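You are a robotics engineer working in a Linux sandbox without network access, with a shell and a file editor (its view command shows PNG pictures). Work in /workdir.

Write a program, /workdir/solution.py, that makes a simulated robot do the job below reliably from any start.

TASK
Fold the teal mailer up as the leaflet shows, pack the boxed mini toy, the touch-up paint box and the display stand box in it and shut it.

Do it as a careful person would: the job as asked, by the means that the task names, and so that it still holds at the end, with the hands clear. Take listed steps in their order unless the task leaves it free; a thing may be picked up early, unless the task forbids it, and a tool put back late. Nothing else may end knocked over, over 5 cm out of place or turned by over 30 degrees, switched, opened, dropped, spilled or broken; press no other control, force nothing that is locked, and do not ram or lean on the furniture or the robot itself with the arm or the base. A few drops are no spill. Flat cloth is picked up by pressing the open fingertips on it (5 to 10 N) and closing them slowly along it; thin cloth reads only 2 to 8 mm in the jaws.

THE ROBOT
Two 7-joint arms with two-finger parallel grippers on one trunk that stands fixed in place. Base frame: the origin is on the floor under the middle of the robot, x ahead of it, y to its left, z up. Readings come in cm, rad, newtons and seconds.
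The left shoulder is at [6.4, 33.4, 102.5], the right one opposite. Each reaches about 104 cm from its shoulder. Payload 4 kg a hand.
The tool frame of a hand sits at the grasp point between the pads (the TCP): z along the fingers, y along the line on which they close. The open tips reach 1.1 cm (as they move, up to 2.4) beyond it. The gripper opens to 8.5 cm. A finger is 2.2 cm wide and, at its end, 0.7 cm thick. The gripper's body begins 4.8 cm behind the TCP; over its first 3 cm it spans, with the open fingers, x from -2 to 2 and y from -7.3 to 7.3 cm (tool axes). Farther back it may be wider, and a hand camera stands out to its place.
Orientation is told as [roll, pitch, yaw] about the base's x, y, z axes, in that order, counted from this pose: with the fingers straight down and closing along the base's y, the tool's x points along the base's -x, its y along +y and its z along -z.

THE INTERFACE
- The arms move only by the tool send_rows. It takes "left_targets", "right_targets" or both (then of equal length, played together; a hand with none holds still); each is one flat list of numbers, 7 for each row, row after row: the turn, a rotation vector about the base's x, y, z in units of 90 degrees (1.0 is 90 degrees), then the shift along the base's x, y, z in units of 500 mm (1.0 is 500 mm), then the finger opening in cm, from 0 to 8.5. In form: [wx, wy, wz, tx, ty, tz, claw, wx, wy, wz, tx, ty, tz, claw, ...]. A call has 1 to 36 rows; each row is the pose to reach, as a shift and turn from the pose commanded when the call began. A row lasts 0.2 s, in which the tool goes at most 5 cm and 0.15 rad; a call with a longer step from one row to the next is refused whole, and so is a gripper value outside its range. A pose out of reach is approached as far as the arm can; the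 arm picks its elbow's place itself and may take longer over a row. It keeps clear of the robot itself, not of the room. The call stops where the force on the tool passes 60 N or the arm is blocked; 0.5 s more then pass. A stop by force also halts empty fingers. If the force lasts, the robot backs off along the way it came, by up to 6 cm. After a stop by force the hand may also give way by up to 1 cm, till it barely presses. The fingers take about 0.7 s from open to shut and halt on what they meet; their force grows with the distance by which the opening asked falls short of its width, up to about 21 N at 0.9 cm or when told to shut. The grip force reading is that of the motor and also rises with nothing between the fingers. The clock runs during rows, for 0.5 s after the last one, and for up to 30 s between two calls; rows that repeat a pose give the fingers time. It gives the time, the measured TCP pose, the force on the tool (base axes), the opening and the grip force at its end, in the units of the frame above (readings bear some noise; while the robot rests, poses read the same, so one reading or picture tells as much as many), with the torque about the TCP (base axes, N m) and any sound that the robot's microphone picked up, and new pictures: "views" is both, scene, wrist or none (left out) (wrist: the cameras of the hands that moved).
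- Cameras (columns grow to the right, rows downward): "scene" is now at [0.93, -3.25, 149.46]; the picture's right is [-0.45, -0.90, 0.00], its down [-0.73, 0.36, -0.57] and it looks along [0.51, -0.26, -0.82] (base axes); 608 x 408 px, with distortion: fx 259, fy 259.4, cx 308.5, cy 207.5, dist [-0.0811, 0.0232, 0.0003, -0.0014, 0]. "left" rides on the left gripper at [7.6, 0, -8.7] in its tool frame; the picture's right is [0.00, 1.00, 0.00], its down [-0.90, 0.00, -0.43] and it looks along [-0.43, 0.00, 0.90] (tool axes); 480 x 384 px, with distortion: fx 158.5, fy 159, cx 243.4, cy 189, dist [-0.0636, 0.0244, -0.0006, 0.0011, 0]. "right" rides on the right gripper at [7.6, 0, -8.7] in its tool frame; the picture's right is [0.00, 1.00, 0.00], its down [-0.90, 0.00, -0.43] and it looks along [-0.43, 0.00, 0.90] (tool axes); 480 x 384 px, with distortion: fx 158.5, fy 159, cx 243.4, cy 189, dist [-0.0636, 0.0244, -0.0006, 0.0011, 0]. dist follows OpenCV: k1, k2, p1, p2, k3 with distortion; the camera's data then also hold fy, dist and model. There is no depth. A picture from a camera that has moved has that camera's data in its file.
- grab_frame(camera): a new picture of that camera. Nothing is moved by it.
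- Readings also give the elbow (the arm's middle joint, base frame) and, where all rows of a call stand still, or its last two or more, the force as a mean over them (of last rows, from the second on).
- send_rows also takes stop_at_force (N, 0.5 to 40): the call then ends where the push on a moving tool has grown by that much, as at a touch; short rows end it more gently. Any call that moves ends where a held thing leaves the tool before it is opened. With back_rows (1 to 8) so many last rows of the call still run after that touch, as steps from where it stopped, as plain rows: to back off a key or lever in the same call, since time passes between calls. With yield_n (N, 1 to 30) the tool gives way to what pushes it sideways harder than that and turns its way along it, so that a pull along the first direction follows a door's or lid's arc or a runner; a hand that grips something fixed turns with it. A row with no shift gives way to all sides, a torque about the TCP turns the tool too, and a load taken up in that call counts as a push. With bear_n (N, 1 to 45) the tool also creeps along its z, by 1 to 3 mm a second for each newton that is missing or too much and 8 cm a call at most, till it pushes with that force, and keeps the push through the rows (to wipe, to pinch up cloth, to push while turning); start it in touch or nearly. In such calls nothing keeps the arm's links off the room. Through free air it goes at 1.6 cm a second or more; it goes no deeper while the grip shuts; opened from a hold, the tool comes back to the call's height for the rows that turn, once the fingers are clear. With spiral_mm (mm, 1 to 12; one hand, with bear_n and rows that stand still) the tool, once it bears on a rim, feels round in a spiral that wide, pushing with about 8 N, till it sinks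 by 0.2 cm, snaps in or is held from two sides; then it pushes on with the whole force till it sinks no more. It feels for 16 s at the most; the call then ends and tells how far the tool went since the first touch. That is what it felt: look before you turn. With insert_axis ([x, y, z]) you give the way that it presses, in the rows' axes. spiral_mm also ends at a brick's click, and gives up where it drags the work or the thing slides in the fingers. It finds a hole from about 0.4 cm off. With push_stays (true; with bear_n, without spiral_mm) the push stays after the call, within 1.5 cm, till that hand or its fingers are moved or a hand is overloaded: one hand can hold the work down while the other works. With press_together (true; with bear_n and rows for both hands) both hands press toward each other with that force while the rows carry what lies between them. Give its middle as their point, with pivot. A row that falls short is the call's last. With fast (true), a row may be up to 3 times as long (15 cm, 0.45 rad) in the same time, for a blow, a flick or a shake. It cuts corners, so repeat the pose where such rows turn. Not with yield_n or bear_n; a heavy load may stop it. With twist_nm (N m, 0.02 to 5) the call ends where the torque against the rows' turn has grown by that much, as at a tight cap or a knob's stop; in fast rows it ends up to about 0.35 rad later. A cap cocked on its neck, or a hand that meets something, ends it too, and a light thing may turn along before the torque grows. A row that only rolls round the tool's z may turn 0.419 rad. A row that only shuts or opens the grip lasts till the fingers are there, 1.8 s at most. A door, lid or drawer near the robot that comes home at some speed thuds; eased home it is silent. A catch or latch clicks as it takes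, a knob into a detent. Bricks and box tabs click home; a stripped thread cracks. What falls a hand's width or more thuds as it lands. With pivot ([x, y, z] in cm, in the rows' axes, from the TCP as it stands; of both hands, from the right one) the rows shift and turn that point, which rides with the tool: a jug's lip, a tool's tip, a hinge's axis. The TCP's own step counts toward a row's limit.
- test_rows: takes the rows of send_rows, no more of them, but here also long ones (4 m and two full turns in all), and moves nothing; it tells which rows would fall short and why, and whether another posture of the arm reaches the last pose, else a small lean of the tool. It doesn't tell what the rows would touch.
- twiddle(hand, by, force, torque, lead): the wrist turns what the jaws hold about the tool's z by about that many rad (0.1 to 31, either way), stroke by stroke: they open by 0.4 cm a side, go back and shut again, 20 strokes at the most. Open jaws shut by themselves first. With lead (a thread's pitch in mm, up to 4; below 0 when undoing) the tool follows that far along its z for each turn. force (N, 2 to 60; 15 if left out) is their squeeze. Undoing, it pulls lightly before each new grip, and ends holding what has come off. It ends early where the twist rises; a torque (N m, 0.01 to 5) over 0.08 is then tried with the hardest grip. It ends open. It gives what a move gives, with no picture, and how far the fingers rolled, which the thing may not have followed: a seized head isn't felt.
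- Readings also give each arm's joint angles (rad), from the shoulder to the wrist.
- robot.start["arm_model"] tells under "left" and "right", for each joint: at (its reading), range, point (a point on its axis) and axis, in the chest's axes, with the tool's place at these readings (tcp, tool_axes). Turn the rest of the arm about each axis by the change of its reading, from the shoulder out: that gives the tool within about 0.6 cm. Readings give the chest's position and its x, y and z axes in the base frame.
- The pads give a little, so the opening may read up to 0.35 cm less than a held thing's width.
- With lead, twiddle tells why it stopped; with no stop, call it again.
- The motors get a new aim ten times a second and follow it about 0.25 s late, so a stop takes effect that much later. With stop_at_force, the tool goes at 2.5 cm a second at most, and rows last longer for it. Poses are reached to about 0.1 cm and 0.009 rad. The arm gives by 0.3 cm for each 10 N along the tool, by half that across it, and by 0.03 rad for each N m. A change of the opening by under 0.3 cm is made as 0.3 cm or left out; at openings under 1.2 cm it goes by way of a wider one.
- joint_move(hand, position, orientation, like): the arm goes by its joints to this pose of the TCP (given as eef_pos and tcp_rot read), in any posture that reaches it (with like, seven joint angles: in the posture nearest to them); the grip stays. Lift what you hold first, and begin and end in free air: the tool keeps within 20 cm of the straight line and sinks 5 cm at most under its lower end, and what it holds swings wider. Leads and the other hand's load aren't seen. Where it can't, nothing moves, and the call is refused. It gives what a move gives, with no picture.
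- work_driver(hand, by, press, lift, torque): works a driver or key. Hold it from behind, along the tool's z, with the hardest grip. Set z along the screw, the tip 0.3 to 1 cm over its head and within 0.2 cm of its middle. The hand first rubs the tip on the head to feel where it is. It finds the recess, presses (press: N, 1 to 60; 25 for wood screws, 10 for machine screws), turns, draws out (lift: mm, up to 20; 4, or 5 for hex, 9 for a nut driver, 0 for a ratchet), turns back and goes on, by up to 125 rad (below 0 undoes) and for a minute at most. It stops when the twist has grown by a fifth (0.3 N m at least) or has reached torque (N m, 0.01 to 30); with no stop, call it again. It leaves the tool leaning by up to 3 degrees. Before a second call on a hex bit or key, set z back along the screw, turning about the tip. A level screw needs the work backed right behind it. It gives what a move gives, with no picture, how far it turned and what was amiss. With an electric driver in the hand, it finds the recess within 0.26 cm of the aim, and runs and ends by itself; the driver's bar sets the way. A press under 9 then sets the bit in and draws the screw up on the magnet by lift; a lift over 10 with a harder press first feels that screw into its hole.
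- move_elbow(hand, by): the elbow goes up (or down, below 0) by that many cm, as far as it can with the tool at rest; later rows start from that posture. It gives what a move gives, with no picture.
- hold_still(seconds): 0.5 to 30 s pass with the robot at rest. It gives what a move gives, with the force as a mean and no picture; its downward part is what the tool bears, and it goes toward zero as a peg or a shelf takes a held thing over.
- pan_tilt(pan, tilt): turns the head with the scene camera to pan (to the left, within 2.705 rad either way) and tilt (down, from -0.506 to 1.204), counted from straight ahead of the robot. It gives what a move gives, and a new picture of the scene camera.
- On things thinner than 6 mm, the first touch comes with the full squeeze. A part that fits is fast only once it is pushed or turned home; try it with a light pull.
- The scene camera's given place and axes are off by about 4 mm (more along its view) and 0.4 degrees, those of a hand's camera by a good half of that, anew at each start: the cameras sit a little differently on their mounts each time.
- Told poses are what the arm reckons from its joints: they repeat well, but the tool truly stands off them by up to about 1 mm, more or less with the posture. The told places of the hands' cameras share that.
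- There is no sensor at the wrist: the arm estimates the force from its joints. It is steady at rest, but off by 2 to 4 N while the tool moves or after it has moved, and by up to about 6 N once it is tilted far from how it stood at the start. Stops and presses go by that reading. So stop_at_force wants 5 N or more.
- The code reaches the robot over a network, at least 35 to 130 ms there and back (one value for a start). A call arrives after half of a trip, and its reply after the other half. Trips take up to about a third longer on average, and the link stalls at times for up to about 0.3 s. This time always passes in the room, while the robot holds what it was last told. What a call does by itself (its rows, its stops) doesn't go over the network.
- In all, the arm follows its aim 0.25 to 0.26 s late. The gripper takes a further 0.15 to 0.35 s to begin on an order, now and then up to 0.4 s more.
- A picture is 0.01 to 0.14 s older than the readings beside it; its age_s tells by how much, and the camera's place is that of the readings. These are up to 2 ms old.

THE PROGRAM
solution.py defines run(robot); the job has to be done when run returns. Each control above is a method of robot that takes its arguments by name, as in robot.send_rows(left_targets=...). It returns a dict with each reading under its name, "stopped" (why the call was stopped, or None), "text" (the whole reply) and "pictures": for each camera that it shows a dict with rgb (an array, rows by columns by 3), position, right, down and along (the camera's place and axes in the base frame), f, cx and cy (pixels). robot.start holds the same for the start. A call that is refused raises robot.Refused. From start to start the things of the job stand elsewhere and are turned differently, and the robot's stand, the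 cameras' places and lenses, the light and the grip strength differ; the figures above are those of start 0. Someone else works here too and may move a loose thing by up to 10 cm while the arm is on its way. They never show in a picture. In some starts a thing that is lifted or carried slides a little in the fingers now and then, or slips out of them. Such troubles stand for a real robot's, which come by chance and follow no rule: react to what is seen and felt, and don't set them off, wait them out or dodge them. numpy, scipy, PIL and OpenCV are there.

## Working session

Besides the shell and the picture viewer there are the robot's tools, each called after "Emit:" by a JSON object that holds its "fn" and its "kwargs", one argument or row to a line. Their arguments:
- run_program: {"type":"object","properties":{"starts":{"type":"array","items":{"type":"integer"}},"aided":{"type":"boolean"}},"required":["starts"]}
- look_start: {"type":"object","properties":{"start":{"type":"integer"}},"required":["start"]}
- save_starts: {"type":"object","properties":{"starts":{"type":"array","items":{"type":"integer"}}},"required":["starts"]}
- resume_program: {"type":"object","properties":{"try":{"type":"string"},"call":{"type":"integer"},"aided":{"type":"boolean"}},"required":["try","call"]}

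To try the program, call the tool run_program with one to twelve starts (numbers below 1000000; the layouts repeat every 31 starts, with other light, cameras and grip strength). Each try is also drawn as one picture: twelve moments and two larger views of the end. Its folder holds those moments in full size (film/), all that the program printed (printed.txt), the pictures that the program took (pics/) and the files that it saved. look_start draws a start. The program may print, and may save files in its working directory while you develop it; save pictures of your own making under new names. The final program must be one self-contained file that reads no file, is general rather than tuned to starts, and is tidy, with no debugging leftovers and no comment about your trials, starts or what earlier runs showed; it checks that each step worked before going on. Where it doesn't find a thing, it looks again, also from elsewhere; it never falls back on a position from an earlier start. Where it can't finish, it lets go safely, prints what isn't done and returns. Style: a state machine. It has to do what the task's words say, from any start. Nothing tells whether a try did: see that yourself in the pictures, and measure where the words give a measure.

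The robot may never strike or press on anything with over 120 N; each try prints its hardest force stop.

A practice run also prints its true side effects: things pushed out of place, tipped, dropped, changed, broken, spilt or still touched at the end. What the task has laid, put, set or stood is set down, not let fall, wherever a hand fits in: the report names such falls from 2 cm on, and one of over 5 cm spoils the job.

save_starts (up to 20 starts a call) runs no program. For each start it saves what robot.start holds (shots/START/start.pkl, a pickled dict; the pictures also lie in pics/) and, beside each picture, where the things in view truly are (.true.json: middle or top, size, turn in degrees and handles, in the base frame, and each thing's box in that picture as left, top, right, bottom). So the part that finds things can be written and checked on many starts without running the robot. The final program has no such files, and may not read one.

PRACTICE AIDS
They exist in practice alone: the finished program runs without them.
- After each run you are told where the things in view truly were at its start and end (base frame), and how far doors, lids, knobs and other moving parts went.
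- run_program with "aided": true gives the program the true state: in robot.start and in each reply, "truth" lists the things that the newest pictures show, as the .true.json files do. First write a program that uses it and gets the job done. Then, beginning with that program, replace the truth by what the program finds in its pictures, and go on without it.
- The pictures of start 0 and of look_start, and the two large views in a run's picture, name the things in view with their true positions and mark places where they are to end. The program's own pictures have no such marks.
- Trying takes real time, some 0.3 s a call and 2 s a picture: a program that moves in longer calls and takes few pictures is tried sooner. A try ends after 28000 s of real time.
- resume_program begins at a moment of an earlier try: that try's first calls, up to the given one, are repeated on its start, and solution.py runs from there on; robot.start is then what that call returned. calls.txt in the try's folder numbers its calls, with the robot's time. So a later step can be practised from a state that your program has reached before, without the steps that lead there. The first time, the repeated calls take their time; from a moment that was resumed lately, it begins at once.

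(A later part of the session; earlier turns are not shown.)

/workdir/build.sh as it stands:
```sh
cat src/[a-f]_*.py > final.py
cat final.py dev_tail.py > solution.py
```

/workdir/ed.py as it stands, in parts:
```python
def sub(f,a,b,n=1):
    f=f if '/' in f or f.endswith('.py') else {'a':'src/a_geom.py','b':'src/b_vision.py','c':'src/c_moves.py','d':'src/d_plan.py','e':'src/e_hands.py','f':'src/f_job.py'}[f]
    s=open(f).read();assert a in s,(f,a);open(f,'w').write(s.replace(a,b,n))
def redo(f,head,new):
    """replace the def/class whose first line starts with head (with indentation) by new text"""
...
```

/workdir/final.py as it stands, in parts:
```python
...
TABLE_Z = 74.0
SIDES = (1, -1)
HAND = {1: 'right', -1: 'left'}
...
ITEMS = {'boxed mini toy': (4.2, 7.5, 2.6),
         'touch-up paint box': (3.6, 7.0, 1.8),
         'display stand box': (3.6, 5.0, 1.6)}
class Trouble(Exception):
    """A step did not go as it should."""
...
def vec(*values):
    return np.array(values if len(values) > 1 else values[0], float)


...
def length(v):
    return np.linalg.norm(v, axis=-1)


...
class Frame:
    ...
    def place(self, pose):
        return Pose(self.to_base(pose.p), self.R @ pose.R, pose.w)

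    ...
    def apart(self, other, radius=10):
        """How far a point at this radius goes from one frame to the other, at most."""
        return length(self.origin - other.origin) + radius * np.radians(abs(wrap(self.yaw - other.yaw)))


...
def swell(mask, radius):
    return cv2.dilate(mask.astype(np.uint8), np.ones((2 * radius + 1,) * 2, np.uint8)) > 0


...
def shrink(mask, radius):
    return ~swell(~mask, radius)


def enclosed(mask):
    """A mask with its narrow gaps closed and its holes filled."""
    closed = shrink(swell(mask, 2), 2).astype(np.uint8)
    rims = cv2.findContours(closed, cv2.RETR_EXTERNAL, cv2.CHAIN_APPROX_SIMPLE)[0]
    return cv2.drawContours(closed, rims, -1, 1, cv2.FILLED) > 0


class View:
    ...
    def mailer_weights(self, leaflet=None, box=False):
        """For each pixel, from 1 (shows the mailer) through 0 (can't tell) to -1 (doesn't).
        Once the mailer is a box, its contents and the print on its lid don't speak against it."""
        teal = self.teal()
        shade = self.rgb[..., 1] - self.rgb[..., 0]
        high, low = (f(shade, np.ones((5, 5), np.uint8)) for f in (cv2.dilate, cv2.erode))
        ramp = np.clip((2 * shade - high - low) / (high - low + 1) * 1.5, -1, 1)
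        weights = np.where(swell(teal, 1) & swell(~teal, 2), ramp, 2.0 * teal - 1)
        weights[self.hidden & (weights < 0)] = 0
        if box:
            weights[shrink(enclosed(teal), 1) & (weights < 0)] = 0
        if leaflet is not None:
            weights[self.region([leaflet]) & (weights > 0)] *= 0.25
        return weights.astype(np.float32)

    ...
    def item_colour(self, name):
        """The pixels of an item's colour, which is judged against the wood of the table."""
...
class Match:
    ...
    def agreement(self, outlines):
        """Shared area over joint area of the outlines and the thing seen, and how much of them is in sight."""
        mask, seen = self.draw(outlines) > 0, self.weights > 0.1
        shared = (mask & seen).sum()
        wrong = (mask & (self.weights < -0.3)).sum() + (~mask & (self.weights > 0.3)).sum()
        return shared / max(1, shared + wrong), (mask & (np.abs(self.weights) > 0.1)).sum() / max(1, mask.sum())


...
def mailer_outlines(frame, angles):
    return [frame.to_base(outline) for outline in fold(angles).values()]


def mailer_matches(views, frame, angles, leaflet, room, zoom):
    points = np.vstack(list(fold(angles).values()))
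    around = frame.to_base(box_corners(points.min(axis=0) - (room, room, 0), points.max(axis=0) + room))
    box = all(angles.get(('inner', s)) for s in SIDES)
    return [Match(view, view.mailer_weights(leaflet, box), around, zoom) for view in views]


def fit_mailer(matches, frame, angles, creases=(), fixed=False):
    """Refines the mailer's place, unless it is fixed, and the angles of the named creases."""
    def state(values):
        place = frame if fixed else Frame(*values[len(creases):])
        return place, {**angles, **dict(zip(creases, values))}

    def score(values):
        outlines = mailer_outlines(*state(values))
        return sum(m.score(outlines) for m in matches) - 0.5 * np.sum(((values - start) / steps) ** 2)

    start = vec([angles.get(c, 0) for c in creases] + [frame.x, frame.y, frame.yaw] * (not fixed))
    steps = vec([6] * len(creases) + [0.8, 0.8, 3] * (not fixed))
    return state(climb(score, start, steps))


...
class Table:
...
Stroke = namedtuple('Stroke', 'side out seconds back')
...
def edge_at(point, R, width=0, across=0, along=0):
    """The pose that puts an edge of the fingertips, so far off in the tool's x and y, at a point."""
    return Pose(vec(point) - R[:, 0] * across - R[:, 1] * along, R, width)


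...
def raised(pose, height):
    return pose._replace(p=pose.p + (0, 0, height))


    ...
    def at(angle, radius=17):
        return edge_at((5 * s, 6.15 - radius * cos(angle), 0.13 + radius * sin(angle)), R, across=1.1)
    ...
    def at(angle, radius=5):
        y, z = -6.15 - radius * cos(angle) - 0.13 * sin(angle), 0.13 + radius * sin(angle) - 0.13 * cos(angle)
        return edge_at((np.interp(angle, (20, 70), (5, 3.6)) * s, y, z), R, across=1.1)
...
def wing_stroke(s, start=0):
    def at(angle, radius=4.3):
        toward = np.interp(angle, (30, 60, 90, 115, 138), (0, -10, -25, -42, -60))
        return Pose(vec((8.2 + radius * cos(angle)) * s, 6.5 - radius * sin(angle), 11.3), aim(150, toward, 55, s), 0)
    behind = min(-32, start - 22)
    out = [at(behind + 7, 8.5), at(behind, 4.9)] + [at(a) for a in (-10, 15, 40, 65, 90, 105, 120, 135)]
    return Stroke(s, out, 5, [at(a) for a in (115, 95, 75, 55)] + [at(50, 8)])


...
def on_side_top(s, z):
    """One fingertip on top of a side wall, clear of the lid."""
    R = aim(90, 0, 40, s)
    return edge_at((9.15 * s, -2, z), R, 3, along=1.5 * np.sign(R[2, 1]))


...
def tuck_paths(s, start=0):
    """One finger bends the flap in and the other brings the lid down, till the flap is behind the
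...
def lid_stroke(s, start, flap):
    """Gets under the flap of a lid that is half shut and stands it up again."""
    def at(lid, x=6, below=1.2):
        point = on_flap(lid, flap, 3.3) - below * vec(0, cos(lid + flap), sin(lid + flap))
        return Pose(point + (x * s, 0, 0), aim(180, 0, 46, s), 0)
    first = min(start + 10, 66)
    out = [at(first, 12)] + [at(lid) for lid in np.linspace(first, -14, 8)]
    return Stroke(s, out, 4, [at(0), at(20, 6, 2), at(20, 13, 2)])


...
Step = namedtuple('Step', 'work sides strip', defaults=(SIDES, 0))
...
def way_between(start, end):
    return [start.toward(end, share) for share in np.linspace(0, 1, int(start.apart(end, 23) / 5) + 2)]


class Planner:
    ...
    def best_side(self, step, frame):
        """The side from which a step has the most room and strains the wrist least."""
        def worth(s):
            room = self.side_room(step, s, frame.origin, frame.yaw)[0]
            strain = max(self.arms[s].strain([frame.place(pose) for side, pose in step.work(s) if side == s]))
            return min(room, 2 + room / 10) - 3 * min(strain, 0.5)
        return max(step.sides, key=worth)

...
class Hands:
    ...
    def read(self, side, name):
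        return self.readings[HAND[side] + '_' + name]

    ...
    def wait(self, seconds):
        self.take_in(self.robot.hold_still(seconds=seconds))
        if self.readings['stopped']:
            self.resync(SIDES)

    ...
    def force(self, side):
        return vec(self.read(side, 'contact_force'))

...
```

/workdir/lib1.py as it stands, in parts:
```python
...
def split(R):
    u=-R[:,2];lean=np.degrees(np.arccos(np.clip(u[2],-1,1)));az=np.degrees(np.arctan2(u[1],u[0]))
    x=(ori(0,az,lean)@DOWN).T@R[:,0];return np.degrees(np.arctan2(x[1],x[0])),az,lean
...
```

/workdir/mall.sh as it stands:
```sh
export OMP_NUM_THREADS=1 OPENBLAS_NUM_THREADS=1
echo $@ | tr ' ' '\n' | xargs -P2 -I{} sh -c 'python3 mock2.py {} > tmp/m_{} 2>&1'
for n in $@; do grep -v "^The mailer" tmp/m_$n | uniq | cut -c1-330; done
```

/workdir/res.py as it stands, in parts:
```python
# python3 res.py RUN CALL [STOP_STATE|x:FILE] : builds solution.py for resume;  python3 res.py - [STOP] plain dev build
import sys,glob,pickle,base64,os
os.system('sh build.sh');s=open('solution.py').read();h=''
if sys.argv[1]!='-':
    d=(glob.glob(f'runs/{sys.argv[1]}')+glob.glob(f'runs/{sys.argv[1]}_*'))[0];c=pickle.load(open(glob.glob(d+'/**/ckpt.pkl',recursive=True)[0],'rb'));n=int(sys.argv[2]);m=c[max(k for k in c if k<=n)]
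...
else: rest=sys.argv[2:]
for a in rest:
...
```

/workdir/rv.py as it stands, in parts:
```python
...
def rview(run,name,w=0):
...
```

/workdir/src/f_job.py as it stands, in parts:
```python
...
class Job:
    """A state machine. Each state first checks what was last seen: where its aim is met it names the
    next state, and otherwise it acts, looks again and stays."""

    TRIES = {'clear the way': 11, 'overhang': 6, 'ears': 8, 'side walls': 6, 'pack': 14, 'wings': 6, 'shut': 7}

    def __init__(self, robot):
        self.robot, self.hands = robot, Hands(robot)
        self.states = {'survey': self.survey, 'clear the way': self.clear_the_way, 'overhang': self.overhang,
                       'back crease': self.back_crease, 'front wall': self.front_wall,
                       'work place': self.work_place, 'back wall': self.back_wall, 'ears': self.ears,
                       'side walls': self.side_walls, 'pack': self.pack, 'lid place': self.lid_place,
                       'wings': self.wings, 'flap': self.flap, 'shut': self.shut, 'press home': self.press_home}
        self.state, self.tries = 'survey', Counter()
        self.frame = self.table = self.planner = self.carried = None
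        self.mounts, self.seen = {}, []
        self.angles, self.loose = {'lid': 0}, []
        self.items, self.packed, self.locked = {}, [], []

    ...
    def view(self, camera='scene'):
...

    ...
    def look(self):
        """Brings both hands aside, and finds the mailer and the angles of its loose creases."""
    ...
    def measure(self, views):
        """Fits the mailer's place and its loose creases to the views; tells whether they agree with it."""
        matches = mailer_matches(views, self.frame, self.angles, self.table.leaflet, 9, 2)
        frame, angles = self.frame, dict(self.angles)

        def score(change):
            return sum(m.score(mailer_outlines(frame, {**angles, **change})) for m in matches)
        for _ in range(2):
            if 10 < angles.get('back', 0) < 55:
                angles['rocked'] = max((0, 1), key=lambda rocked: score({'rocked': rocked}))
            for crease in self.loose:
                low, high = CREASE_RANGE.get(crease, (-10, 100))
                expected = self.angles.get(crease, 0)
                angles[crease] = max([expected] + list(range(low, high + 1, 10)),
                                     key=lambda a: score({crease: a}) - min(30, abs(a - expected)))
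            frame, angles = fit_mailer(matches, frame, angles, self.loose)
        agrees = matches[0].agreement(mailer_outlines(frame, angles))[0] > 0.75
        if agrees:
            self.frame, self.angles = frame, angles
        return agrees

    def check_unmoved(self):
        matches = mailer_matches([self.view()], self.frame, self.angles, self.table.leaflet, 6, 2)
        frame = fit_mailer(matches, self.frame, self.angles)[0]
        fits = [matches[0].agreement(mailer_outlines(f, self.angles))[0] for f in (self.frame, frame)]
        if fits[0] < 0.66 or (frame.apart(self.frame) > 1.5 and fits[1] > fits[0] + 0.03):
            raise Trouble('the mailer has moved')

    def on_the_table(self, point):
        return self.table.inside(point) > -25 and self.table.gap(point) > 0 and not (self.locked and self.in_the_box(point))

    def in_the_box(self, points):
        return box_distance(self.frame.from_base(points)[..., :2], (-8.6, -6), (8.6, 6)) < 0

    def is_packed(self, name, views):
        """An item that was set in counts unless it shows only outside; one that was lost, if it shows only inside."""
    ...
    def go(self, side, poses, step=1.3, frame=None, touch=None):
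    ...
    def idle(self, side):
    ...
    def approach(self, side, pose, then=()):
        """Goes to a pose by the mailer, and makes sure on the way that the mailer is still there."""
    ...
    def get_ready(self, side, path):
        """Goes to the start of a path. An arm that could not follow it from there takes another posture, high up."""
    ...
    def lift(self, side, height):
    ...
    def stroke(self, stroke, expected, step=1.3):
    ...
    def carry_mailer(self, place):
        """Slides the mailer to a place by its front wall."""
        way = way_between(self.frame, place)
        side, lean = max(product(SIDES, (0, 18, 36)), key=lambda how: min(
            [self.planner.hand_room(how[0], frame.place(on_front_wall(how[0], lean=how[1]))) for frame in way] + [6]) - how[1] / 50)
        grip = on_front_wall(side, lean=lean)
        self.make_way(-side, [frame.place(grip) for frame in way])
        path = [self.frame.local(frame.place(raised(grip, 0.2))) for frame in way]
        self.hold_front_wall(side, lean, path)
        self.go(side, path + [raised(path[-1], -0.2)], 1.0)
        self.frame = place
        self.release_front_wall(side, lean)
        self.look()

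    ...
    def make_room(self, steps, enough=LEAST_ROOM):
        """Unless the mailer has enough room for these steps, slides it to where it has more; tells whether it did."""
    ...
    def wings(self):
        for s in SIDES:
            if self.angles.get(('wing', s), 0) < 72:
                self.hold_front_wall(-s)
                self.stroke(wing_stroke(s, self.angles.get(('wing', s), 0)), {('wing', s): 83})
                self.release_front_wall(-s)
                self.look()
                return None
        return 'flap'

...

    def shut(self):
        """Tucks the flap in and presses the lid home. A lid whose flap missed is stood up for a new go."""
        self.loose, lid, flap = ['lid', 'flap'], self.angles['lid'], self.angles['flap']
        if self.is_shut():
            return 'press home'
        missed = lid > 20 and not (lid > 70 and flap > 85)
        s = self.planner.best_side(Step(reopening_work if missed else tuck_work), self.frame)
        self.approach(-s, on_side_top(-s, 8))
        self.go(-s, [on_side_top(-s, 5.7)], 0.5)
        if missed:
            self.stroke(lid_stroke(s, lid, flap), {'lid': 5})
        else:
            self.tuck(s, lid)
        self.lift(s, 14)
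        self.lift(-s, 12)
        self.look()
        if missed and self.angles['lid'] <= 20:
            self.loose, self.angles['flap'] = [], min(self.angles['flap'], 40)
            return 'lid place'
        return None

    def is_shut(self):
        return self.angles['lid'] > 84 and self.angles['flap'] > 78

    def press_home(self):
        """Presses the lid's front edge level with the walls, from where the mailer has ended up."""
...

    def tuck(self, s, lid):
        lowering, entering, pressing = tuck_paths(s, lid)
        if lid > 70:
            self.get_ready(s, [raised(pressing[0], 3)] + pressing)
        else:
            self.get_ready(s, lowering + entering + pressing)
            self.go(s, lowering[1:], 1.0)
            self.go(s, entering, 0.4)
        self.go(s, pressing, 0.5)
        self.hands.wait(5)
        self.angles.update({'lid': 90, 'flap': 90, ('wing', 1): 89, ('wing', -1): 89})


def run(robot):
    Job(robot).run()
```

View /workdir/v.png

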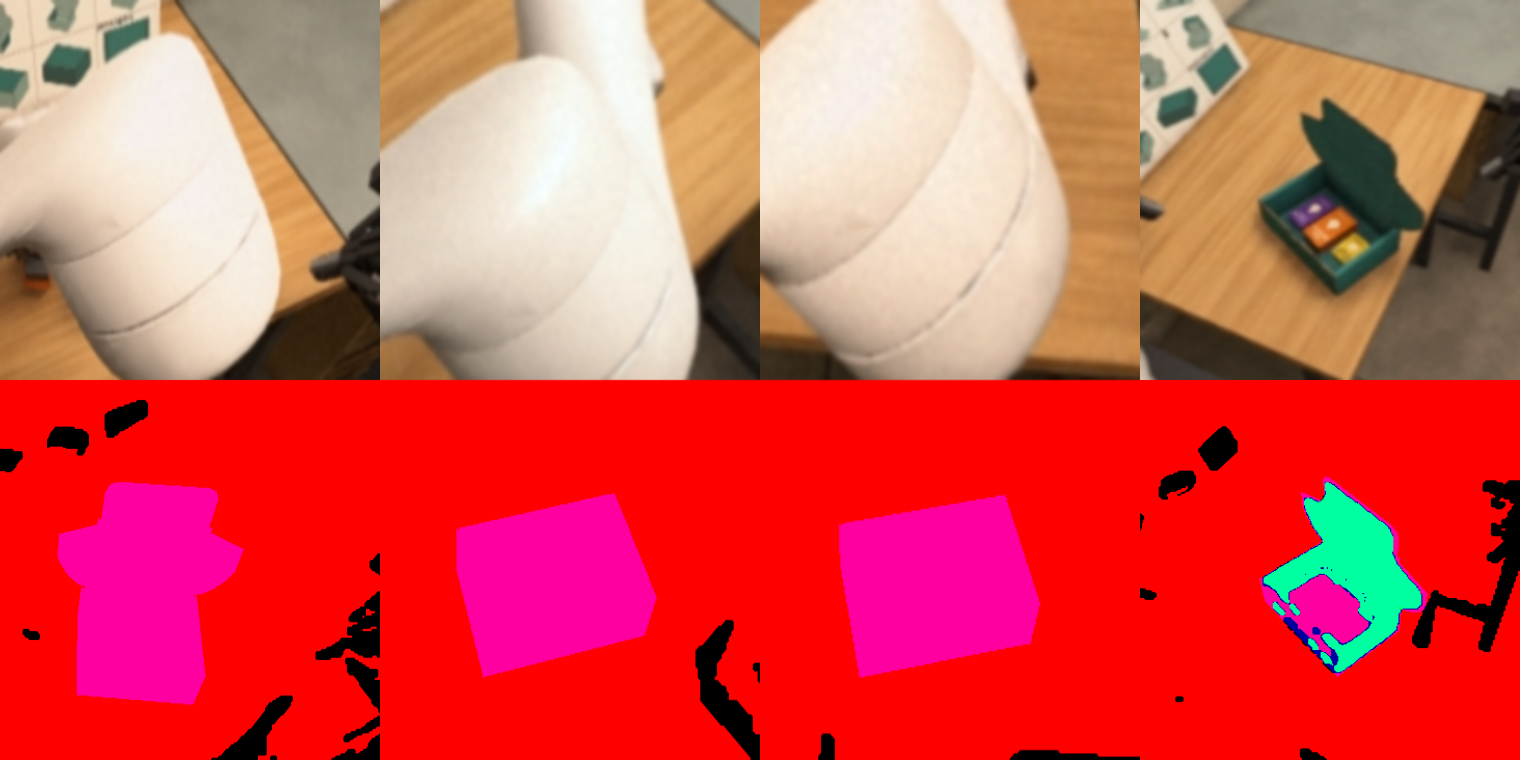

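```bash
cd /workdir; rm -rf tmp/src_069; cp -r src tmp/src_069; cat ed.py; cat > tmp/e1.py <<'E'
from ed import *
sub('b', """            weights[shrink(enclosed(teal), 1) & (weights < 0)] = 0
""", """            contents = swell(shrink(np.any([self.item_colour(name) for name in ITEMS], axis=0), 1), 1)
            weights[shrink(enclosed(teal | contents), 1) & (weights < 0)] = 0
""")
sub('b', """def fit_mailer(""", """def agreement(matches, frame, angles):
    \"\"\"How well the mailer agrees with the first view that has it in sight; None if the robot hides it from all.\"\"\"
    verdicts = [match.agreement(mailer_outlines(frame, angles)) for match in matches]
    return next((fit for fit, in_sight in verdicts if in_sight > 0.3), None)


def fit_mailer(""")
sub('f', """        agrees = matches[0].agreement(mailer_outlines(frame, angles))[0] > 0.75
""", """        agrees = (agreement(matches, frame, angles) or 0) > 0.75
""")
redo('f', '    def check_unmoved(', '''    def check_unmoved(self):
        """Judges by the head's camera, or by an idle hand's where an arm is in the head's way.
        An alarm that the next look has shown to be false is not given again at that place."""
        for camera in ['scene'] + [HAND[s] for s in SIDES if self.idle(s)]:
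            matches = mailer_matches([self.view(camera)], self.frame, self.angles, self.table.leaflet, 6, 2)
            fit = agreement(matches, self.frame, self.angles)
            if fit is not None:
                frame = fit_mailer(matches, self.frame, self.angles)[0]
                better = (agreement(matches, frame, self.angles) or 0) > fit + 0.03 and frame.apart(self.frame) > 1.5
                if (fit < 0.62 or better) and not (self.doubted and self.doubted.apart(self.frame) < 0.8):
                    self.doubted = self.frame
                    raise Trouble('the mailer has moved')
                return
''')
sub('f', "self.frame = self.table = self.planner = self.carried = None", "self.frame = self.doubted = self.table = self.planner = self.carried = None")
sub('f', """    TRIES = {'clear the way': 11, 'overhang': 6, 'ears': 8, 'side walls': 6, 'pack': 14, 'wings': 6, 'shut': 7}
""", """    TRIES = {'clear the way': 11, 'overhang': 6, 'ears': 8, 'side walls': 6, 'pack': 14,
             'lid place': 8, 'wings': 11, 'flap': 8, 'shut': 11}
""")
sub('f', """        way = way_between(self.frame, place)
        side, lean = max(product(SIDES, (0, 18, 36)), key""", """        way, leans = way_between(self.frame, place), (36,) if self.angles.get('flap', 0) > 20 else (0, 18, 36)
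        side, lean = max(product(SIDES, leans), key""")
sub('f', "{('wing', s): 83})", "{('wing', s): 88})")
redo('f', '    def shut(', '''    def shut(self):
        """Tucks the flap in and presses the lid down. A lid whose flap missed or whose wing caught is
        stood up for a new go."""
        self.loose, lid, flap = ['lid', 'flap'], self.angles['lid'], self.angles['flap']
        if self.is_shut():
            return 'press home'
        folded = flap > 40 and min(self.angles['wing', s] for s in SIDES) >= 72
        if lid < 12 and not folded:
            return 'lid place'
        missed = (lid > 20 or not folded) and not (lid > 70 and flap > 85)
        step = Step(reopening_work if missed else tuck_work)
        if lid < 12 and self.tries[self.state] > 1 and self.make_room([step], 0):
            return None
        s = self.planner.best_side(step, self.frame)
        self.approach(-s, on_side_top(-s, 8))
        self.go(-s, [on_side_top(-s, 5.7)], 0.5)
        if missed:
            self.stroke(lid_stroke(s, lid, flap), {'lid': 3})
        else:
            self.tuck(s, lid)
        self.lift(s, 14)
        self.lift(-s, 12)
        self.look()
        return None
''')
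redo('f', '    def tuck(', '''    def tuck(self, s, lid):
        """Where a wing catches on a side wall, the hand goes back the way it came."""
        lowering, entering, pressing = tuck_paths(s, lid)
        if lid > 70:
            self.get_ready(s, [raised(pressing[0], 3)] + pressing)
        else:
            self.get_ready(s, lowering + entering + pressing)
            if self.go(s, lowering[1:], 1.0, touch=19) or length(self.hands.force(s)) > 16:
                height = self.hands.sent[s].p[2] - TABLE_Z
                self.go(s, [pose for pose in lowering[:0:-1] if pose.p[2] > height + 0.5] + lowering[:1])
                self.angles.update({'lid': 15, ('wing', 1): 70, ('wing', -1): 70})
                return
            self.go(s, entering, 0.4)
        self.go(s, pressing, 0.5)
        self.hands.wait(5)
        self.angles.update({'lid': 90, 'flap': 90, ('wing', 1): 89, ('wing', -1): 89})
''')
sub('c', "(-10, 15, 40, 65, 90, 105, 120, 135)]\n    return Stroke(s, out, 5, [at(a) for a in (115, 95, 75, 55)]", "(-10, 15, 40, 65, 90, 105, 120, 135, 146)]\n    return Stroke(s, out, 6, [at(a) for a in (130, 115, 95, 75, 55)]")
sub('c', "edge_at((9.15 * s, -2, z), R, 3", "edge_at((9.05 * s, -2, z), R, 3")
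sub('c', "np.linspace(first, -14, 8)]", "np.linspace(first, -24, 9)]")
E
python3 tmp/e1.py && sh build.sh && tail -32 src/f_job.py | head -30; sed -i "s/for run,n,ck in (.*):/for run,n,ck in (('069_start112',521,532),('069_start112',558,569),('069_start104',399,401),('069_start104',419,421)):/" tmp/t7.py; OMP_NUM_THREADS=1 python3 tmp/t7.py
```

```text
def sub(f,a,b,n=1):
    f=f if '/' in f or f.endswith('.py') else {'a':'src/a_geom.py','b':'src/b_vision.py','c':'src/c_moves.py','d':'src/d_plan.py','e':'src/e_hands.py','f':'src/f_job.py'}[f]
    s=open(f).read();assert a in s,(f,a);open(f,'w').write(s.replace(a,b,n))
def redo(f,head,new):
    """replace the def/class whose first line starts with head (with indentation) by new text"""
    f={'a':'src/a_geom.py','b':'src/b_vision.py','c':'src/c_moves.py','d':'src/d_plan.py','e':'src/e_hands.py','f':'src/f_job.py'}.get(f,f)
    L=open(f).read().split('\n');I=[i for i,l in enumerate(L) if l.startswith(head)];assert len(I)==1,(head,I)
    i=I[0];ind=len(head)-len(head.lstrip());j=i+1
    while j<len(L) and (not L[j].strip() or len(L[j])-len(L[j].lstrip())>ind): j+=1
    while not L[j-1].strip(): j-=1
    if not new.strip():
        while j<len(L) and not L[j].strip(): j+=1
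    L[i:j]=new.strip('\n').split('\n') if new.strip() else [];open(f,'w').write('\n'.join(L))

    def press_home(self):
        """Presses the lid's front edge level with the walls, from where the mailer has ended up."""
        s = self.planner.best_side(Step(tuck_work), self.frame)
        self.approach(s, on_shut_lid(s, 8))
        self.go(s, [on_shut_lid(s, 7)])
        self.go(s, [on_shut_lid(s, 6.1)], 0.15)
        self.hands.wait(2)
        self.lift(s, 14)
        self.look()
        return 'done' if self.is_shut() else 'shut'

    def tuck(self, s, lid):
        """Where a wing catches on a side wall, the hand goes back the way it came."""
        lowering, entering, pressing = tuck_paths(s, lid)
        if lid > 70:
            self.get_ready(s, [raised(pressing[0], 3)] + pressing)
        else:
            self.get_ready(s, lowering + entering + pressing)
            if self.go(s, lowering[1:], 1.0, touch=19) or length(self.hands.force(s)) > 16:
                height = self.hands.sent[s].p[2] - TABLE_Z
                self.go(s, [pose for pose in lowering[:0:-1] if pose.p[2] > height + 0.5] + lowering[:1])
                self.angles.update({'lid': 15, ('wing', 1): 70, ('wing', -1): 70})
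                return
            self.go(s, entering, 0.4)
        self.go(s, pressing, 0.5)
        self.hands.wait(5)
        self.angles.update({'lid': 90, 'flap': 90, ('wing', 1): 89, ('wing', -1): 89})


069_start112 521 [array([0.87, 0.81]), array([0.89, 0.81])] 0.55
069_start112 558 [array([0.88, 0.79]), array([0.9 , 0.79])] 0.5
069_start104 399 [array([0.97, 0.75]), array([0.98, 0.75])] 0.3
069_start104 419 [array([0.99, 0.69]), array([0.99, 0.69])] 0.12
```

```bash
cd /workdir; export OMP_NUM_THREADS=1 OPENBLAS_NUM_THREADS=1; (timeout 200 python3 vt4.py flap,shut 069_start104 069_start112 069_start98 069_start95 2>&1 | cut -c1-150) & (timeout 280 sh mall.sh 11 2>&1 | tail -12); wait
```

```text
069_start104 flap 401 [ 0.   0.1 -0.3] -> [ 0.04 -0.05 -0.41] {'flap': 56} per view [ 0.14 -0.07  0.66] [-0.01  0.   -0.01] [-0.07  0.01 -0.87]
069_start104 shut 421 [-0.1 -0.1  0.3] -> [-0.12 -0.15  0.48] {'lid': 36, 'flap': 57} per view [-0.05 -0.04  0.93] [-0.08 -0.11 -0.02] [-0.09 -0.26  0
069_start104 shut 438 [-0.1  0.1 -0.6] -> [-0.24  0.03 -0.79] {} per view [ 0.04  0.01 -0.33] [-0.3   0.08 -0.53] [-0.29  0.08 -1.07]
069_start104 shut 521 [ 0.   0.1 -0.8] -> [-0.07 -0.11 -0.08] {} per view [ 0.1  -0.08 -0.27] [ 0.02  0.02 -0.51] [-0.54 -0.04  0.59]
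069_start112 shut 667 [-0.   0.1  0.9] -> [0.01 0.12 0.86] {'lid': 91, 'flap': 91} per view [-0.03  0.06 -0.81] [0.07 0.21 0.9 ] [0.04 0.03 1.5 ]
069_start98 flap 446 [-0.1  0.2 -0.4] -> [-0.07  0.03  0.34] {'flap': 54} per view [0.06 0.11 1.74] [-0.2   0.14 -1.01] [-0.    0.01  0.32]
069_start98 shut 471 [ 0.   0.1 -0.3] -> [0.05 0.05 0.08] {'lid': 92, 'flap': 92} per view [ 0.01  0.08 -0.35] [-0.06  0.11 -0.12] [0.06 0.04 0.44]
069_start95 flap 415 [-0.   0.1  0.2] -> [ 0.04 -0.12  0.9 ] {'flap': 53} per view [0.07 0.04 1.19] [-0.16  0.07 -0.23] [ 0.2  -0.18  0.77]
069_start95 shut 433 [-0.   0.1  0.3] -> [ 0.05  0.06 -0.22] {'lid': 94, 'flap': 93} per view [0.08 0.05 0.42] [-0.07  0.09 -0.32] [0.26 0.02 0.43]
Not done: wings, flap, shut, press home
11 calls 401 rows 4321 cpu 74s park mini park stand edge(37 -51 -72)r4.7 work(46 -32 -82)r3.2/3.8 Rl:ears Ul[ 0.9  0.6 -0.4  0.9  0.2  1.6  0.2] Ul
      l scenery shut>stand_by>travel>follow 0.1; wings>hold_front_wall>approach>get_ready>travel>follow 0.1 
      r scenery shut>approach>get_ready>travel>follow -0.5; wings>hold_front_wall>approach>get_ready>travel>follow -0.2 +1
```

```bash
cd /workdir; cat mockjob.py | head -70; grep -n "stop_at_force\|contact_force\|def force" mock2.py; cat tmp/m_11 | cut -c1-900
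```

```text
class MJob(Job):
    def view(s,camera='scene'): return None
    def survey(s):
        m=s.robot.T['teal mailer'];s.frame=Frame(*m['centre'][:2],m['yaw']);pic=s.robot.start['pictures']['scene']
        V=[View(s.robot.start['pictures'][c],s.hands.solids(),c) for c in CAMERAS];tune_cameras(V,s.frame)
        s.table=Table(V[0],s.frame);s.planner=Planner(s.hands.arms,s.table)
        s.true={k:Found(Frame(*s.robot.T[k]['centre'][:2],s.robot.T[k]['yaw']),ITEMS[k],1,1) for k in ITEMS};s.first=dict(s.true),s.frame;s.places=[]
        s.look();s.find_items(None);return 'clear the way'
    def look(s):
        if s.angles.get('rocked'): s.settle()
        s.stand_by()
    def check_unmoved(s): pass
    def is_packed(s,name,v): return name in s.packed
    def find_items(s,v,needed=0): s.items={k:f for k,f in s.true.items() if k not in s.packed}
    def pick(s,name,grasp):
        global find_item,fit_top
        fit_top=lambda v,f:f
        find_item=lambda *a,**k:s.true[name]
        s.picking=name;Job.pick(s,name,grasp);s.picking=None
    def park(s,name,*a):
        ok=Job.park(s,name,*a);s.note.append(('park ' if ok else 'NOPARK ')+name.split()[-2]+('*' if s.state=='pack' else ''))
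        if ok: s.true[name]=s.items[name]
        return ok
    def fetch(s,name):
        global find_item,fit_top
        fit_top=lambda v,f:f
        find_item=lambda *a,**k:s.true[name]
        it=s.true[name];f=s.planner.fetching(it,s.scenery(name));s.picking=name;ok=Job.fetch(s,name);s.picking=None
        if ok: s.true[name]=it._replace(frame=f[1]);s.note.append('fetch %s %s'%(name.split()[-2],(f[1].origin-it.frame.origin)[:2].round()))
        elif s.state=='pack': s.tries['pack']=99
        return ok
    def ears(s):
        global ear_angles
        ear_angles=lambda v,f,a:{e:a.get(e,0) for e in product(('front ear','back ear'),SIDES)};return Job.ears(s)
    def roll(s,side):
        Job.roll(s,side)
    def lock(s,side):
        s.hands.clicks+=2;Job.lock(s,side)
    def front_wall(s):
        s.edge=s.frame;s.er=max(s.planner.room_for(front_work,x,s.frame.origin,s.frame.yaw)[0] for x in SIDES);r=Job.front_wall(s)
        if r: s.note.append('edge(%.0f %.0f %.0f)r%.1f'%(s.frame.x,s.frame.y,s.frame.yaw,s.er))
        return r
    def carry_mailer(s,p):
        for k,c in s.outlines_of_items().items():
            if footprint_gap(way_between(s.frame,p),LOW_PARTS if not s.locked else BOX_PARTS,c).min()<0: s.note.append('HIT '+k.split()[-2])
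        s.places.append(p);s.note.append(s.state[:4]+'(%.0f %.0f %.0f)r%.1f/%.1f'%(p.x,p.y,p.yaw,s.planner.room_at(WALL_STEPS,p),s.planner.room_at(LID_STEPS,p)));Job.carry_mailer(s,p)
65:    def force(s,side): return vec(0,0,20)
Not done: wings, flap, shut, press home
11 calls 401 rows 4321 cpu 74s park mini park stand edge(37 -51 -72)r4.7 work(46 -32 -82)r3.2/3.8 Rl:ears Ul[ 0.9  0.6 -0.4  0.9  0.2  1.6  0.2] Ul
      l scenery shut>stand_by>travel>follow 0.1; wings>hold_front_wall>approach>get_ready>travel>follow 0.1 
      r scenery shut>approach>get_ready>travel>follow -0.5; wings>hold_front_wall>approach>get_ready>travel>follow -0.2 +1
```

```bash
cd /workdir; export OMP_NUM_THREADS=1 OPENBLAS_NUM_THREADS=1; sed -n 58,68p mock2.py | cut -c1-200; python3 - <<'E'
s=open('mock2.py').read()
s=s.replace("def force(s,side): return vec(0,0,20)","def force(s,side): return vec(0,0,5 if s.robot.job.state=='shut' and s.robot.job.tries['shut']>1 else 20)")
open('mock2.py','w').write(s)
E
(timeout 400 python3 smoke.py 18 2>&1 | tail -8 | cut -c1-250) & (timeout 300 sh mall.sh 12 2>&1 | tail -6); 
python3 - <<'E'
import re,ast
s=open('final.py').read();t=ast.parse(s)
names=[n.name for n in ast.walk(t) if isinstance(n,(ast.FunctionDef,ast.ClassDef))]+[x.id for n in t.body if isinstance(n,ast.Assign) for tg in n.targets for x in ast.walk(tg) if isinstance(x,ast.Name)]+[a.asname or a.name for n in t.body if isinstance(n,(ast.Import,ast.ImportFrom)) for a in n.names]
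print('unused:',[n for n in names if len(re.findall(r'\b'+n+r'\b',s))<2])
L=[(i+1,len(l)) for i,l in enumerate(s.split('\n')) if len(l)>120];print(len(L),'long lines; max',max(l for _,l in L))
E
wait
```

```text
            Rr=Rotation.from_rotvec(x[:3]*np.pi/2).as_matrix()@R;q,e=s.arm[h].inverse(Pose(p+x[3:6]*50+Rr[:,2]*tip_length(x[6]),Rr,x[6]),q);bad|=np.abs(q).max()>3.08
        if bad: s.job.note.append('R'+h[0]+':'+s.job.state)
        return {'text':'fall short'*int(bad)}
    def __getattr__(s,n): return lambda **k: dict(s.s)
class MHands(Hands):
    def unwind(s,side,pose,like=EASY_POSTURE):
        h=HAND[side];s.robot.job.note.append('U'+h[0]+(str(like) if like is not EASY_POSTURE else ''));s.readings[h+'_joint angles']=s.robot.s[h+'_joint angles']=s.arms[side].inverse(s.robot.hand(h),s
    def force(s,side): return vec(0,0,20)
    def grip(s,side,w):
        Hands.grip(s,side,w);return w+.9 if w>1 else .3+.4*(s.sent[side].p[2]<76.5)
    def read(s,side,name):
12 calls 311 rows 3303 cpu 57s park stand Ur edge(33 -52 -80)r1.9 work(46 -33 -80)r2.8/2.2 Rl:side walls Ul Ul[ 0.5  0.6 -0.3  0.9 -0.1  1.2  0.6] Ul
      l j7 side_walls>square_back_wall>stroke>get_ready>travel>make_way -0.0; ears>stroke -0.0 
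      l scenery shut>stand_by>travel>follow 0.1; wings>hold_front_wall>approach>get_ready>travel>follow 0.1 
      r j5 overhang>pin>approach>travel>make_way>follow -0.0 
      r leaflet clear_the_way>shift_item>park>pick 0.4 
      r scenery shut>approach>get_ready>travel>follow -0.5; wings>hold_front_wall>approach>get_ready>travel>follow -0.2 +1
unused: []
32 long lines; max 133
The mailer is folded, packed and shut.
18 calls 314 cpu 103s {'survey': 1, 'clear the way': 2, 'overhang': 2, 'back crease': 2, 'front wall': 2, 'work place': 2, 'back wall': 4, 'ears': 3, 'side walls': 3, 'pack': 4, 'lid place': 3, 'wings': 6, 'flap': 3, 'shut': 5, 'press home': 1}
```

```bash
cd /workdir; python3 res.py -; rm -rf tmp/src_072; cp -r src tmp/src_072
```

```text
(no output)
```

Emit:
{"fn": "run_program", "kwargs": {
  "starts": [135,136,142,143,144,146,147,148,149,150,151,152],
  "aided": false
}}

```text
start 135: the program ran to its end; ended at 980 s after 428 calls; force stops 0; side effects: none; picture: runs/072_start135/film.png
truly, at the start (base frame, cm): teal mailer middle [44.8, -46.8, 74.1], turned -102.0 degrees; boxed mini toy middle [63.2, -27.3, 75.3], turned -119.0 degrees; teal mailer inside top [45.2, -46.8, 74.3], turned -102.0 degrees; touch-up paint box middle [55.1, -70.1, 74.9], turned -132.0 degrees; display stand box middle [78.4, -65.7, 74.8], turned -155.0 degrees; teal mailer back wall middle [53.9, -48.6, 74.1], turned to -0.0 degrees (shut 90.0, open 0.0); teal mailer right outer wall middle [42.3, -59.0, 74.1], turned to 0.0 degrees (shut 90.0, open 0.0); teal mailer right back ear middle [51.4, -60.1, 74.1], turned to 0.0 degrees (shut 90.0, open 0.0); teal mailer front wall middle [35.7, -44.9, 74.1], turned to 0.0 degrees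 (shut 90.0, open 0.0); teal mailer right wall top middle [41.6, -62.4, 74.1], turned to 0.0 degrees (shut 90.0, open 0.0); teal mailer lid middle [62.9, -50.5, 74.1], turned to -0.0 degrees (shut 90.0, open 0.0); teal mailer left outer wall middle [47.3, -34.5, 74.1], turned to 0.0 degrees (shut 90.0, open 0.0); teal mailer left back ear middle [56.1, -37.1, 74.1], turned to 0.0 degrees (shut 90.0, open 0.0); teal mailer right front ear middle [33.5, -56.4, 74.1], turned to -0.0 degrees (shut 90.0, open 0.0); teal mailer right lid wing middle [60.9, -60.8, 74.1], turned to 0.0 degrees (shut 90.0, open 0.0); teal mailer right inner wall middle [40.9, -65.8, 74.1], turned to 0.0 degrees (shut 90.0, open 0.0)
truly, at the end (base frame, cm): teal mailer left wall top middle [47.5, -20.6, 80.5], turned to 88.9 degrees (shut 90.0, open 0.0); teal mailer left outer wall middle [47.5, -20.3, 77.3], turned to 89.6 degrees (shut 90.0, open 0.0); teal mailer right wall top middle [49.0, -38.6, 80.4], turned to 93.6 degrees (shut 90.0, open 0.0); teal mailer left lid wing middle [47.6, -21.4, 77.9], turned to 89.1 degrees (shut 90.0, open 0.0); teal mailer left inner wall middle [47.6, -21.0, 77.4], turned to 90.5 degrees (shut 90.0, open 0.0); teal mailer right outer wall middle [49.1, -38.9, 77.3], turned to 89.6 degrees (shut 90.0, open 0.0); teal mailer right lid wing middle [49.0, -37.8, 77.9], turned to 89.6 degrees (shut 90.0, open 0.0); teal mailer right inner wall middle [49.0, -38.2, 77.3], turned to 85.7 degrees (shut 90.0, open 0.0); teal mailer front wall middle [42.1, -30.1, 77.3], turned to 89.2 degrees (shut 90.0, open 0.0); teal mailer back wall middle [54.3, -29.1, 77.3], turned to 91.2 degrees (shut 90.0, open 0.0); teal mailer lid middle [48.3, -29.6, 80.2],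 turned to 90.9 degrees (shut 90.0, open 0.0); mailer leaflet middle [86.7, -39.7, 88.2], turned -89.0 degrees
truly, parts that move: teal mailer back wall turns from 90 (shut) to 0 (open) degrees: -0 at the start, -0 to 155.6 on the way, 91.2 at the end; teal mailer right outer wall turns from 90 (shut) to 0 (open) degrees: 0 at the start, 0 to 90.3 on the way, 89.6 at the end; teal mailer right back ear turns from 90 (shut) to 0 (open) degrees: 0 at the start, -56.1 to 141.7 on the way, 89.5 at the end; teal mailer front wall turns from 90 (shut) to 0 (open) degrees: 0 at the start, 0 to 134.8 on the way, 89.2 at the end; teal mailer right wall top turns from 90 (shut) to 0 (open) degrees: 0 at the start, -0.5 to 95 on the way, 93.6 at the end; teal mailer lid turns from 90 (shut) to 0 (open) degrees: -0 at the start, -4 to 90.9 on the way, 90.9 at the end; teal mailer left outer wall turns from 90 (shut) to 0 (open) degrees: 0 at the start, 0 to 90.4 on the way, 89.6 at the end; teal mailer left back ear turns from 90 (shut) to 0 (open) degrees: 0 at the start, -56.1 to 140.7 on the way, 89.5 at the end
The mailer is folded, packed and shut.

start 136: the program ran to its end; ended at 1039 s after 451 calls; force stops 1, the hardest at 66 N; side effects: none; picture: runs/072_start136/film.png
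truly, at the start (base frame, cm): teal mailer middle [36.9, -50.2, 74.1], turned -80.0 degrees; boxed mini toy middle [63.0, -27.8, 75.3], turned 145.0 degrees; teal mailer inside top [37.3, -50.1, 74.3], turned -80.0 degrees; touch-up paint box middle [57.3, -70.9, 74.9], turned 117.0 degrees; display stand box middle [72.3, -71.9, 74.8], turned 162.0 degrees; teal mailer back wall middle [46.1, -48.5, 74.1], turned to -0.0 degrees (shut 90.0, open 0.0); teal mailer lid middle [55.1, -46.9, 74.1], turned to -0.0 degrees (shut 90.0, open 0.0); teal mailer right back ear middle [48.1, -60.1, 74.1], turned to 0.0 degrees (shut 90.0, open 0.0); teal mailer left back ear middle [43.8, -37.0, 74.1], turned to 0.0 degrees (shut 90.0, open 0.0); teal mailer right lid wing middle [57.1, -57.2, 74.1], turned to 0.0 degrees (shut 90.0, open 0.0); teal mailer left lid wing middle [53.3, -36.5, 74.1], turned to 0.0 degrees (shut 90.0, open 0.0); teal mailer right outer wall middle [39.2, -62.5, 74.1], turned to 0.0 degrees (shut 90.0, open 0.0); teal mailer left outer wall middle [34.7, -37.9, 74.1], turned to 0.0 degrees (shut 90.0, open 0.0); teal mailer tuck flap middle [63.7, -45.3, 74.1], turned to -0.0 degrees (shut 90.0, open 0.0); teal mailer right wall top middle [39.8, -65.9, 74.1], turned to 0.0 degrees (shut 90.0, open 0.0); teal mailer left wall top middle [34.0, -34.5, 74.1], turned to 0.0 degrees (shut 90.0, open 0.0)
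truly, at the end (base frame, cm): teal mailer left wall top middle [44.1, -24.9, 80.4], turned to 93.1 degrees (shut 90.0, open 0.0); teal mailer left outer wall middle [44.1, -24.6, 77.3], turned to 89.6 degrees (shut 90.0, open 0.0); teal mailer left lid wing middle [44.1, -25.7, 77.9], turned to 89.0 degrees (shut 90.0, open 0.0); teal mailer right wall top middle [45.0, -42.9, 80.4], turned to 93.6 degrees (shut 90.0, open 0.0); teal mailer left inner wall middle [44.1, -25.3, 77.3], turned to 86.3 degrees (shut 90.0, open 0.0); teal mailer right lid wing middle [45.0, -42.1, 77.9], turned to 89.0 degrees (shut 90.0, open 0.0); teal mailer right outer wall middle [45.1, -43.2, 77.3], turned to 89.6 degrees (shut 90.0, open 0.0); teal mailer front wall middle [38.4, -34.2, 77.3], turned to 89.2 degrees (shut 90.0, open 0.0); teal mailer right inner wall middle [45.0, -42.5, 77.3], turned to 85.7 degrees (shut 90.0, open 0.0); teal mailer back wall middle [50.6, -33.6, 77.3], turned to 91.1 degrees (shut 90.0, open 0.0); teal mailer lid middle [44.6, -33.9, 80.3], turned to 90.7 degrees (shut 90.0, open 0.0); mailer leaflet middle [81.1, -45.6, 88.2], turned -90.0 degrees
truly, parts that move: teal mailer back wall turns from 90 (shut) to 0 (open) degrees: -0 at the start, -0 to 155.5 on the way, 91.1 at the end; teal mailer lid turns from 90 (shut) to 0 (open) degrees: -0 at the start, -4.6 to 90.7 on the way, 90.7 at the end; teal mailer right back ear turns from 90 (shut) to 0 (open) degrees: 0 at the start, -56.2 to 142.1 on the way, 89.5 at the end; teal mailer left back ear turns from 90 (shut) to 0 (open) degrees: 0 at the start, -56.2 to 142.1 on the way, 89.5 at the end; teal mailer right lid wing turns from 90 (shut) to 0 (open) degrees: 0 at the start, 0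 to 151.9 on the way, 89 at the end; teal mailer left lid wing turns from 90 (shut) to 0 (open) degrees: 0 at the start, 0 to 151.6 on the way, 89 at the end; teal mailer right outer wall turns from 90 (shut) to 0 (open) degrees: 0 at the start, -0.5 to 90.3 on the way, 89.6 at the end; teal mailer left outer wall turns from 90 (shut) to 0 (open) degrees: 0 at the start, 0 to 90.4 on the way, 89.6 at the end
clear the way: the boxed mini toy is not where it seemed to be
side walls: the side wall is not in the fingers
The mailer is folded, packed and shut.

start 142: the program ran to its end; ended at 938 s after 456 calls; force stops 0; side effects: none; picture: runs/072_start142/film.png
truly, at the start (base frame, cm): teal mailer middle [58.9, -0.2, 74.1], turned -26.0 degrees; boxed mini toy middle [48.3, 26.0, 75.3], turned 23.0 degrees; teal mailer inside top [59.1, 0.1, 74.3], turned -26.0 degrees; touch-up paint box middle [85.6, 6.9, 74.9], turned -122.0 degrees; display stand box middle [82.0, 0.5, 74.8], turned -121.0 degrees; teal mailer left lid wing middle [57.4, 21.0, 74.1], turned to 0.0 degrees (shut 90.0, open 0.0); teal mailer left back ear middle [52.3, 13.1, 74.1], turned to 0.0 degrees (shut 90.0, open 0.0); teal mailer lid middle [66.9, 16.4, 74.1], turned to -0.0 degrees (shut 90.0, open 0.0); teal mailer tuck flap middle [70.7, 24.3, 74.1], turned to -0.0 degrees (shut 90.0, open 0.0); teal mailer back wall middle [63.0, 8.2, 74.1], turned to -0.0 degrees (shut 90.0, open 0.0); teal mailer left wall top middle [44.5, 6.7, 74.1], turned to 0.0 degrees (shut 90.0, open 0.0); teal mailer left inner wall middle [41.4, 8.1, 74.1], turned to 0.0 degrees (shut 90.0, open 0.0); teal mailer left outer wall middle [47.7, 5.2, 74.1], turned to 0.0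 degrees (shut 90.0, open 0.0); teal mailer left front ear middle [44.4, -3.4, 74.1], turned to -0.0 degrees (shut 90.0, open 0.0); teal mailer front wall middle [54.9, -8.6, 74.1], turned to 0.0 degrees (shut 90.0, open 0.0); teal mailer right lid wing middle [76.4, 12.0, 74.1], turned to 0.0 degrees (shut 90.0, open 0.0)
truly, at the end (base frame, cm): teal mailer right wall top middle [54.9, 0.6, 80.4], turned to 93.5 degrees (shut 90.0, open 0.0); teal mailer left wall top middle [54.9, 18.6, 80.4], turned to 94.2 degrees (shut 90.0, open 0.0); teal mailer right outer wall middle [54.9, 0.2, 77.3], turned to 89.6 degrees (shut 90.0, open 0.0); teal mailer right lid wing middle [55.0, 1.3, 77.9], turned to 89.0 degrees (shut 90.0, open 0.0); teal mailer right inner wall middle [54.9, 0.9, 77.3], turned to 85.9 degrees (shut 90.0, open 0.0); teal mailer left outer wall middle [54.9, 18.9, 77.3], turned to 89.6 degrees (shut 90.0, open 0.0); teal mailer left lid wing middle [55.0, 17.8, 77.9], turned to 89.0 degrees (shut 90.0, open 0.0); teal mailer left inner wall middle [54.9, 18.2, 77.3], turned to 85.1 degrees (shut 90.0, open 0.0); teal mailer lid middle [55.0, 9.6, 80.2], turned to 90.9 degrees (shut 90.0, open 0.0); teal mailer front wall middle [48.7, 9.6, 77.3], turned to 89.2 degrees (shut 90.0, open 0.0); teal mailer tuck flap middle [49.0, 9.6, 77.2], turned to 88.7 degrees (shut 90.0, open 0.0); teal mailer back wall middle [61.0, 9.6, 77.3], turned to 91.2 degrees (shut 90.0, open 0.0); mailer leaflet middle [89.8, 32.9, 88.2], turned -44.0 degrees
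truly, parts that move: teal mailer left lid wing turns from 90 (shut) to 0 (open) degrees: 0 at the start, 0 to 151.7 on the way, 89 at the end; teal mailer left back ear turns from 90 (shut) to 0 (open) degrees: 0 at the start, -64.3 to 143.4 on the way, 89.6 at the end; teal mailer lid turns from 90 (shut) to 0 (open) degrees: -0 at the start, -4.4 to 90.9 on the way, 90.9 at the end; teal mailer tuck flap turns from 90 (shut) to 0 (open) degrees: -0 at the start, -0 to 112.5 on the way, 88.7 at the end; teal mailer back wall turns from 90 (shut) to 0 (open) degrees: -0 at the start, -0 to 158.1 on the way, 91.2 at the end; teal mailer left wall top turns from 90 (shut) to 0 (open) degrees: 0 at the start, -0.6 to 97.6 on the way, 94.2 at the end; teal mailer left inner wall turns from 90 (shut) to 0 (open) degrees: 0 at the start, 0 to 101.7 on the way, 85.1 at the end; teal mailer left outer wall turns from 90 (shut) to 0 (open) degrees: 0 at the start, 0 to 90.3 on the way, 89.6 at the end
The mailer is folded, packed and shut.

start 143: the program ran to its end; ended at 1450 s after 654 calls; force stops 0; side effects: none; picture: runs/072_start143/film.png
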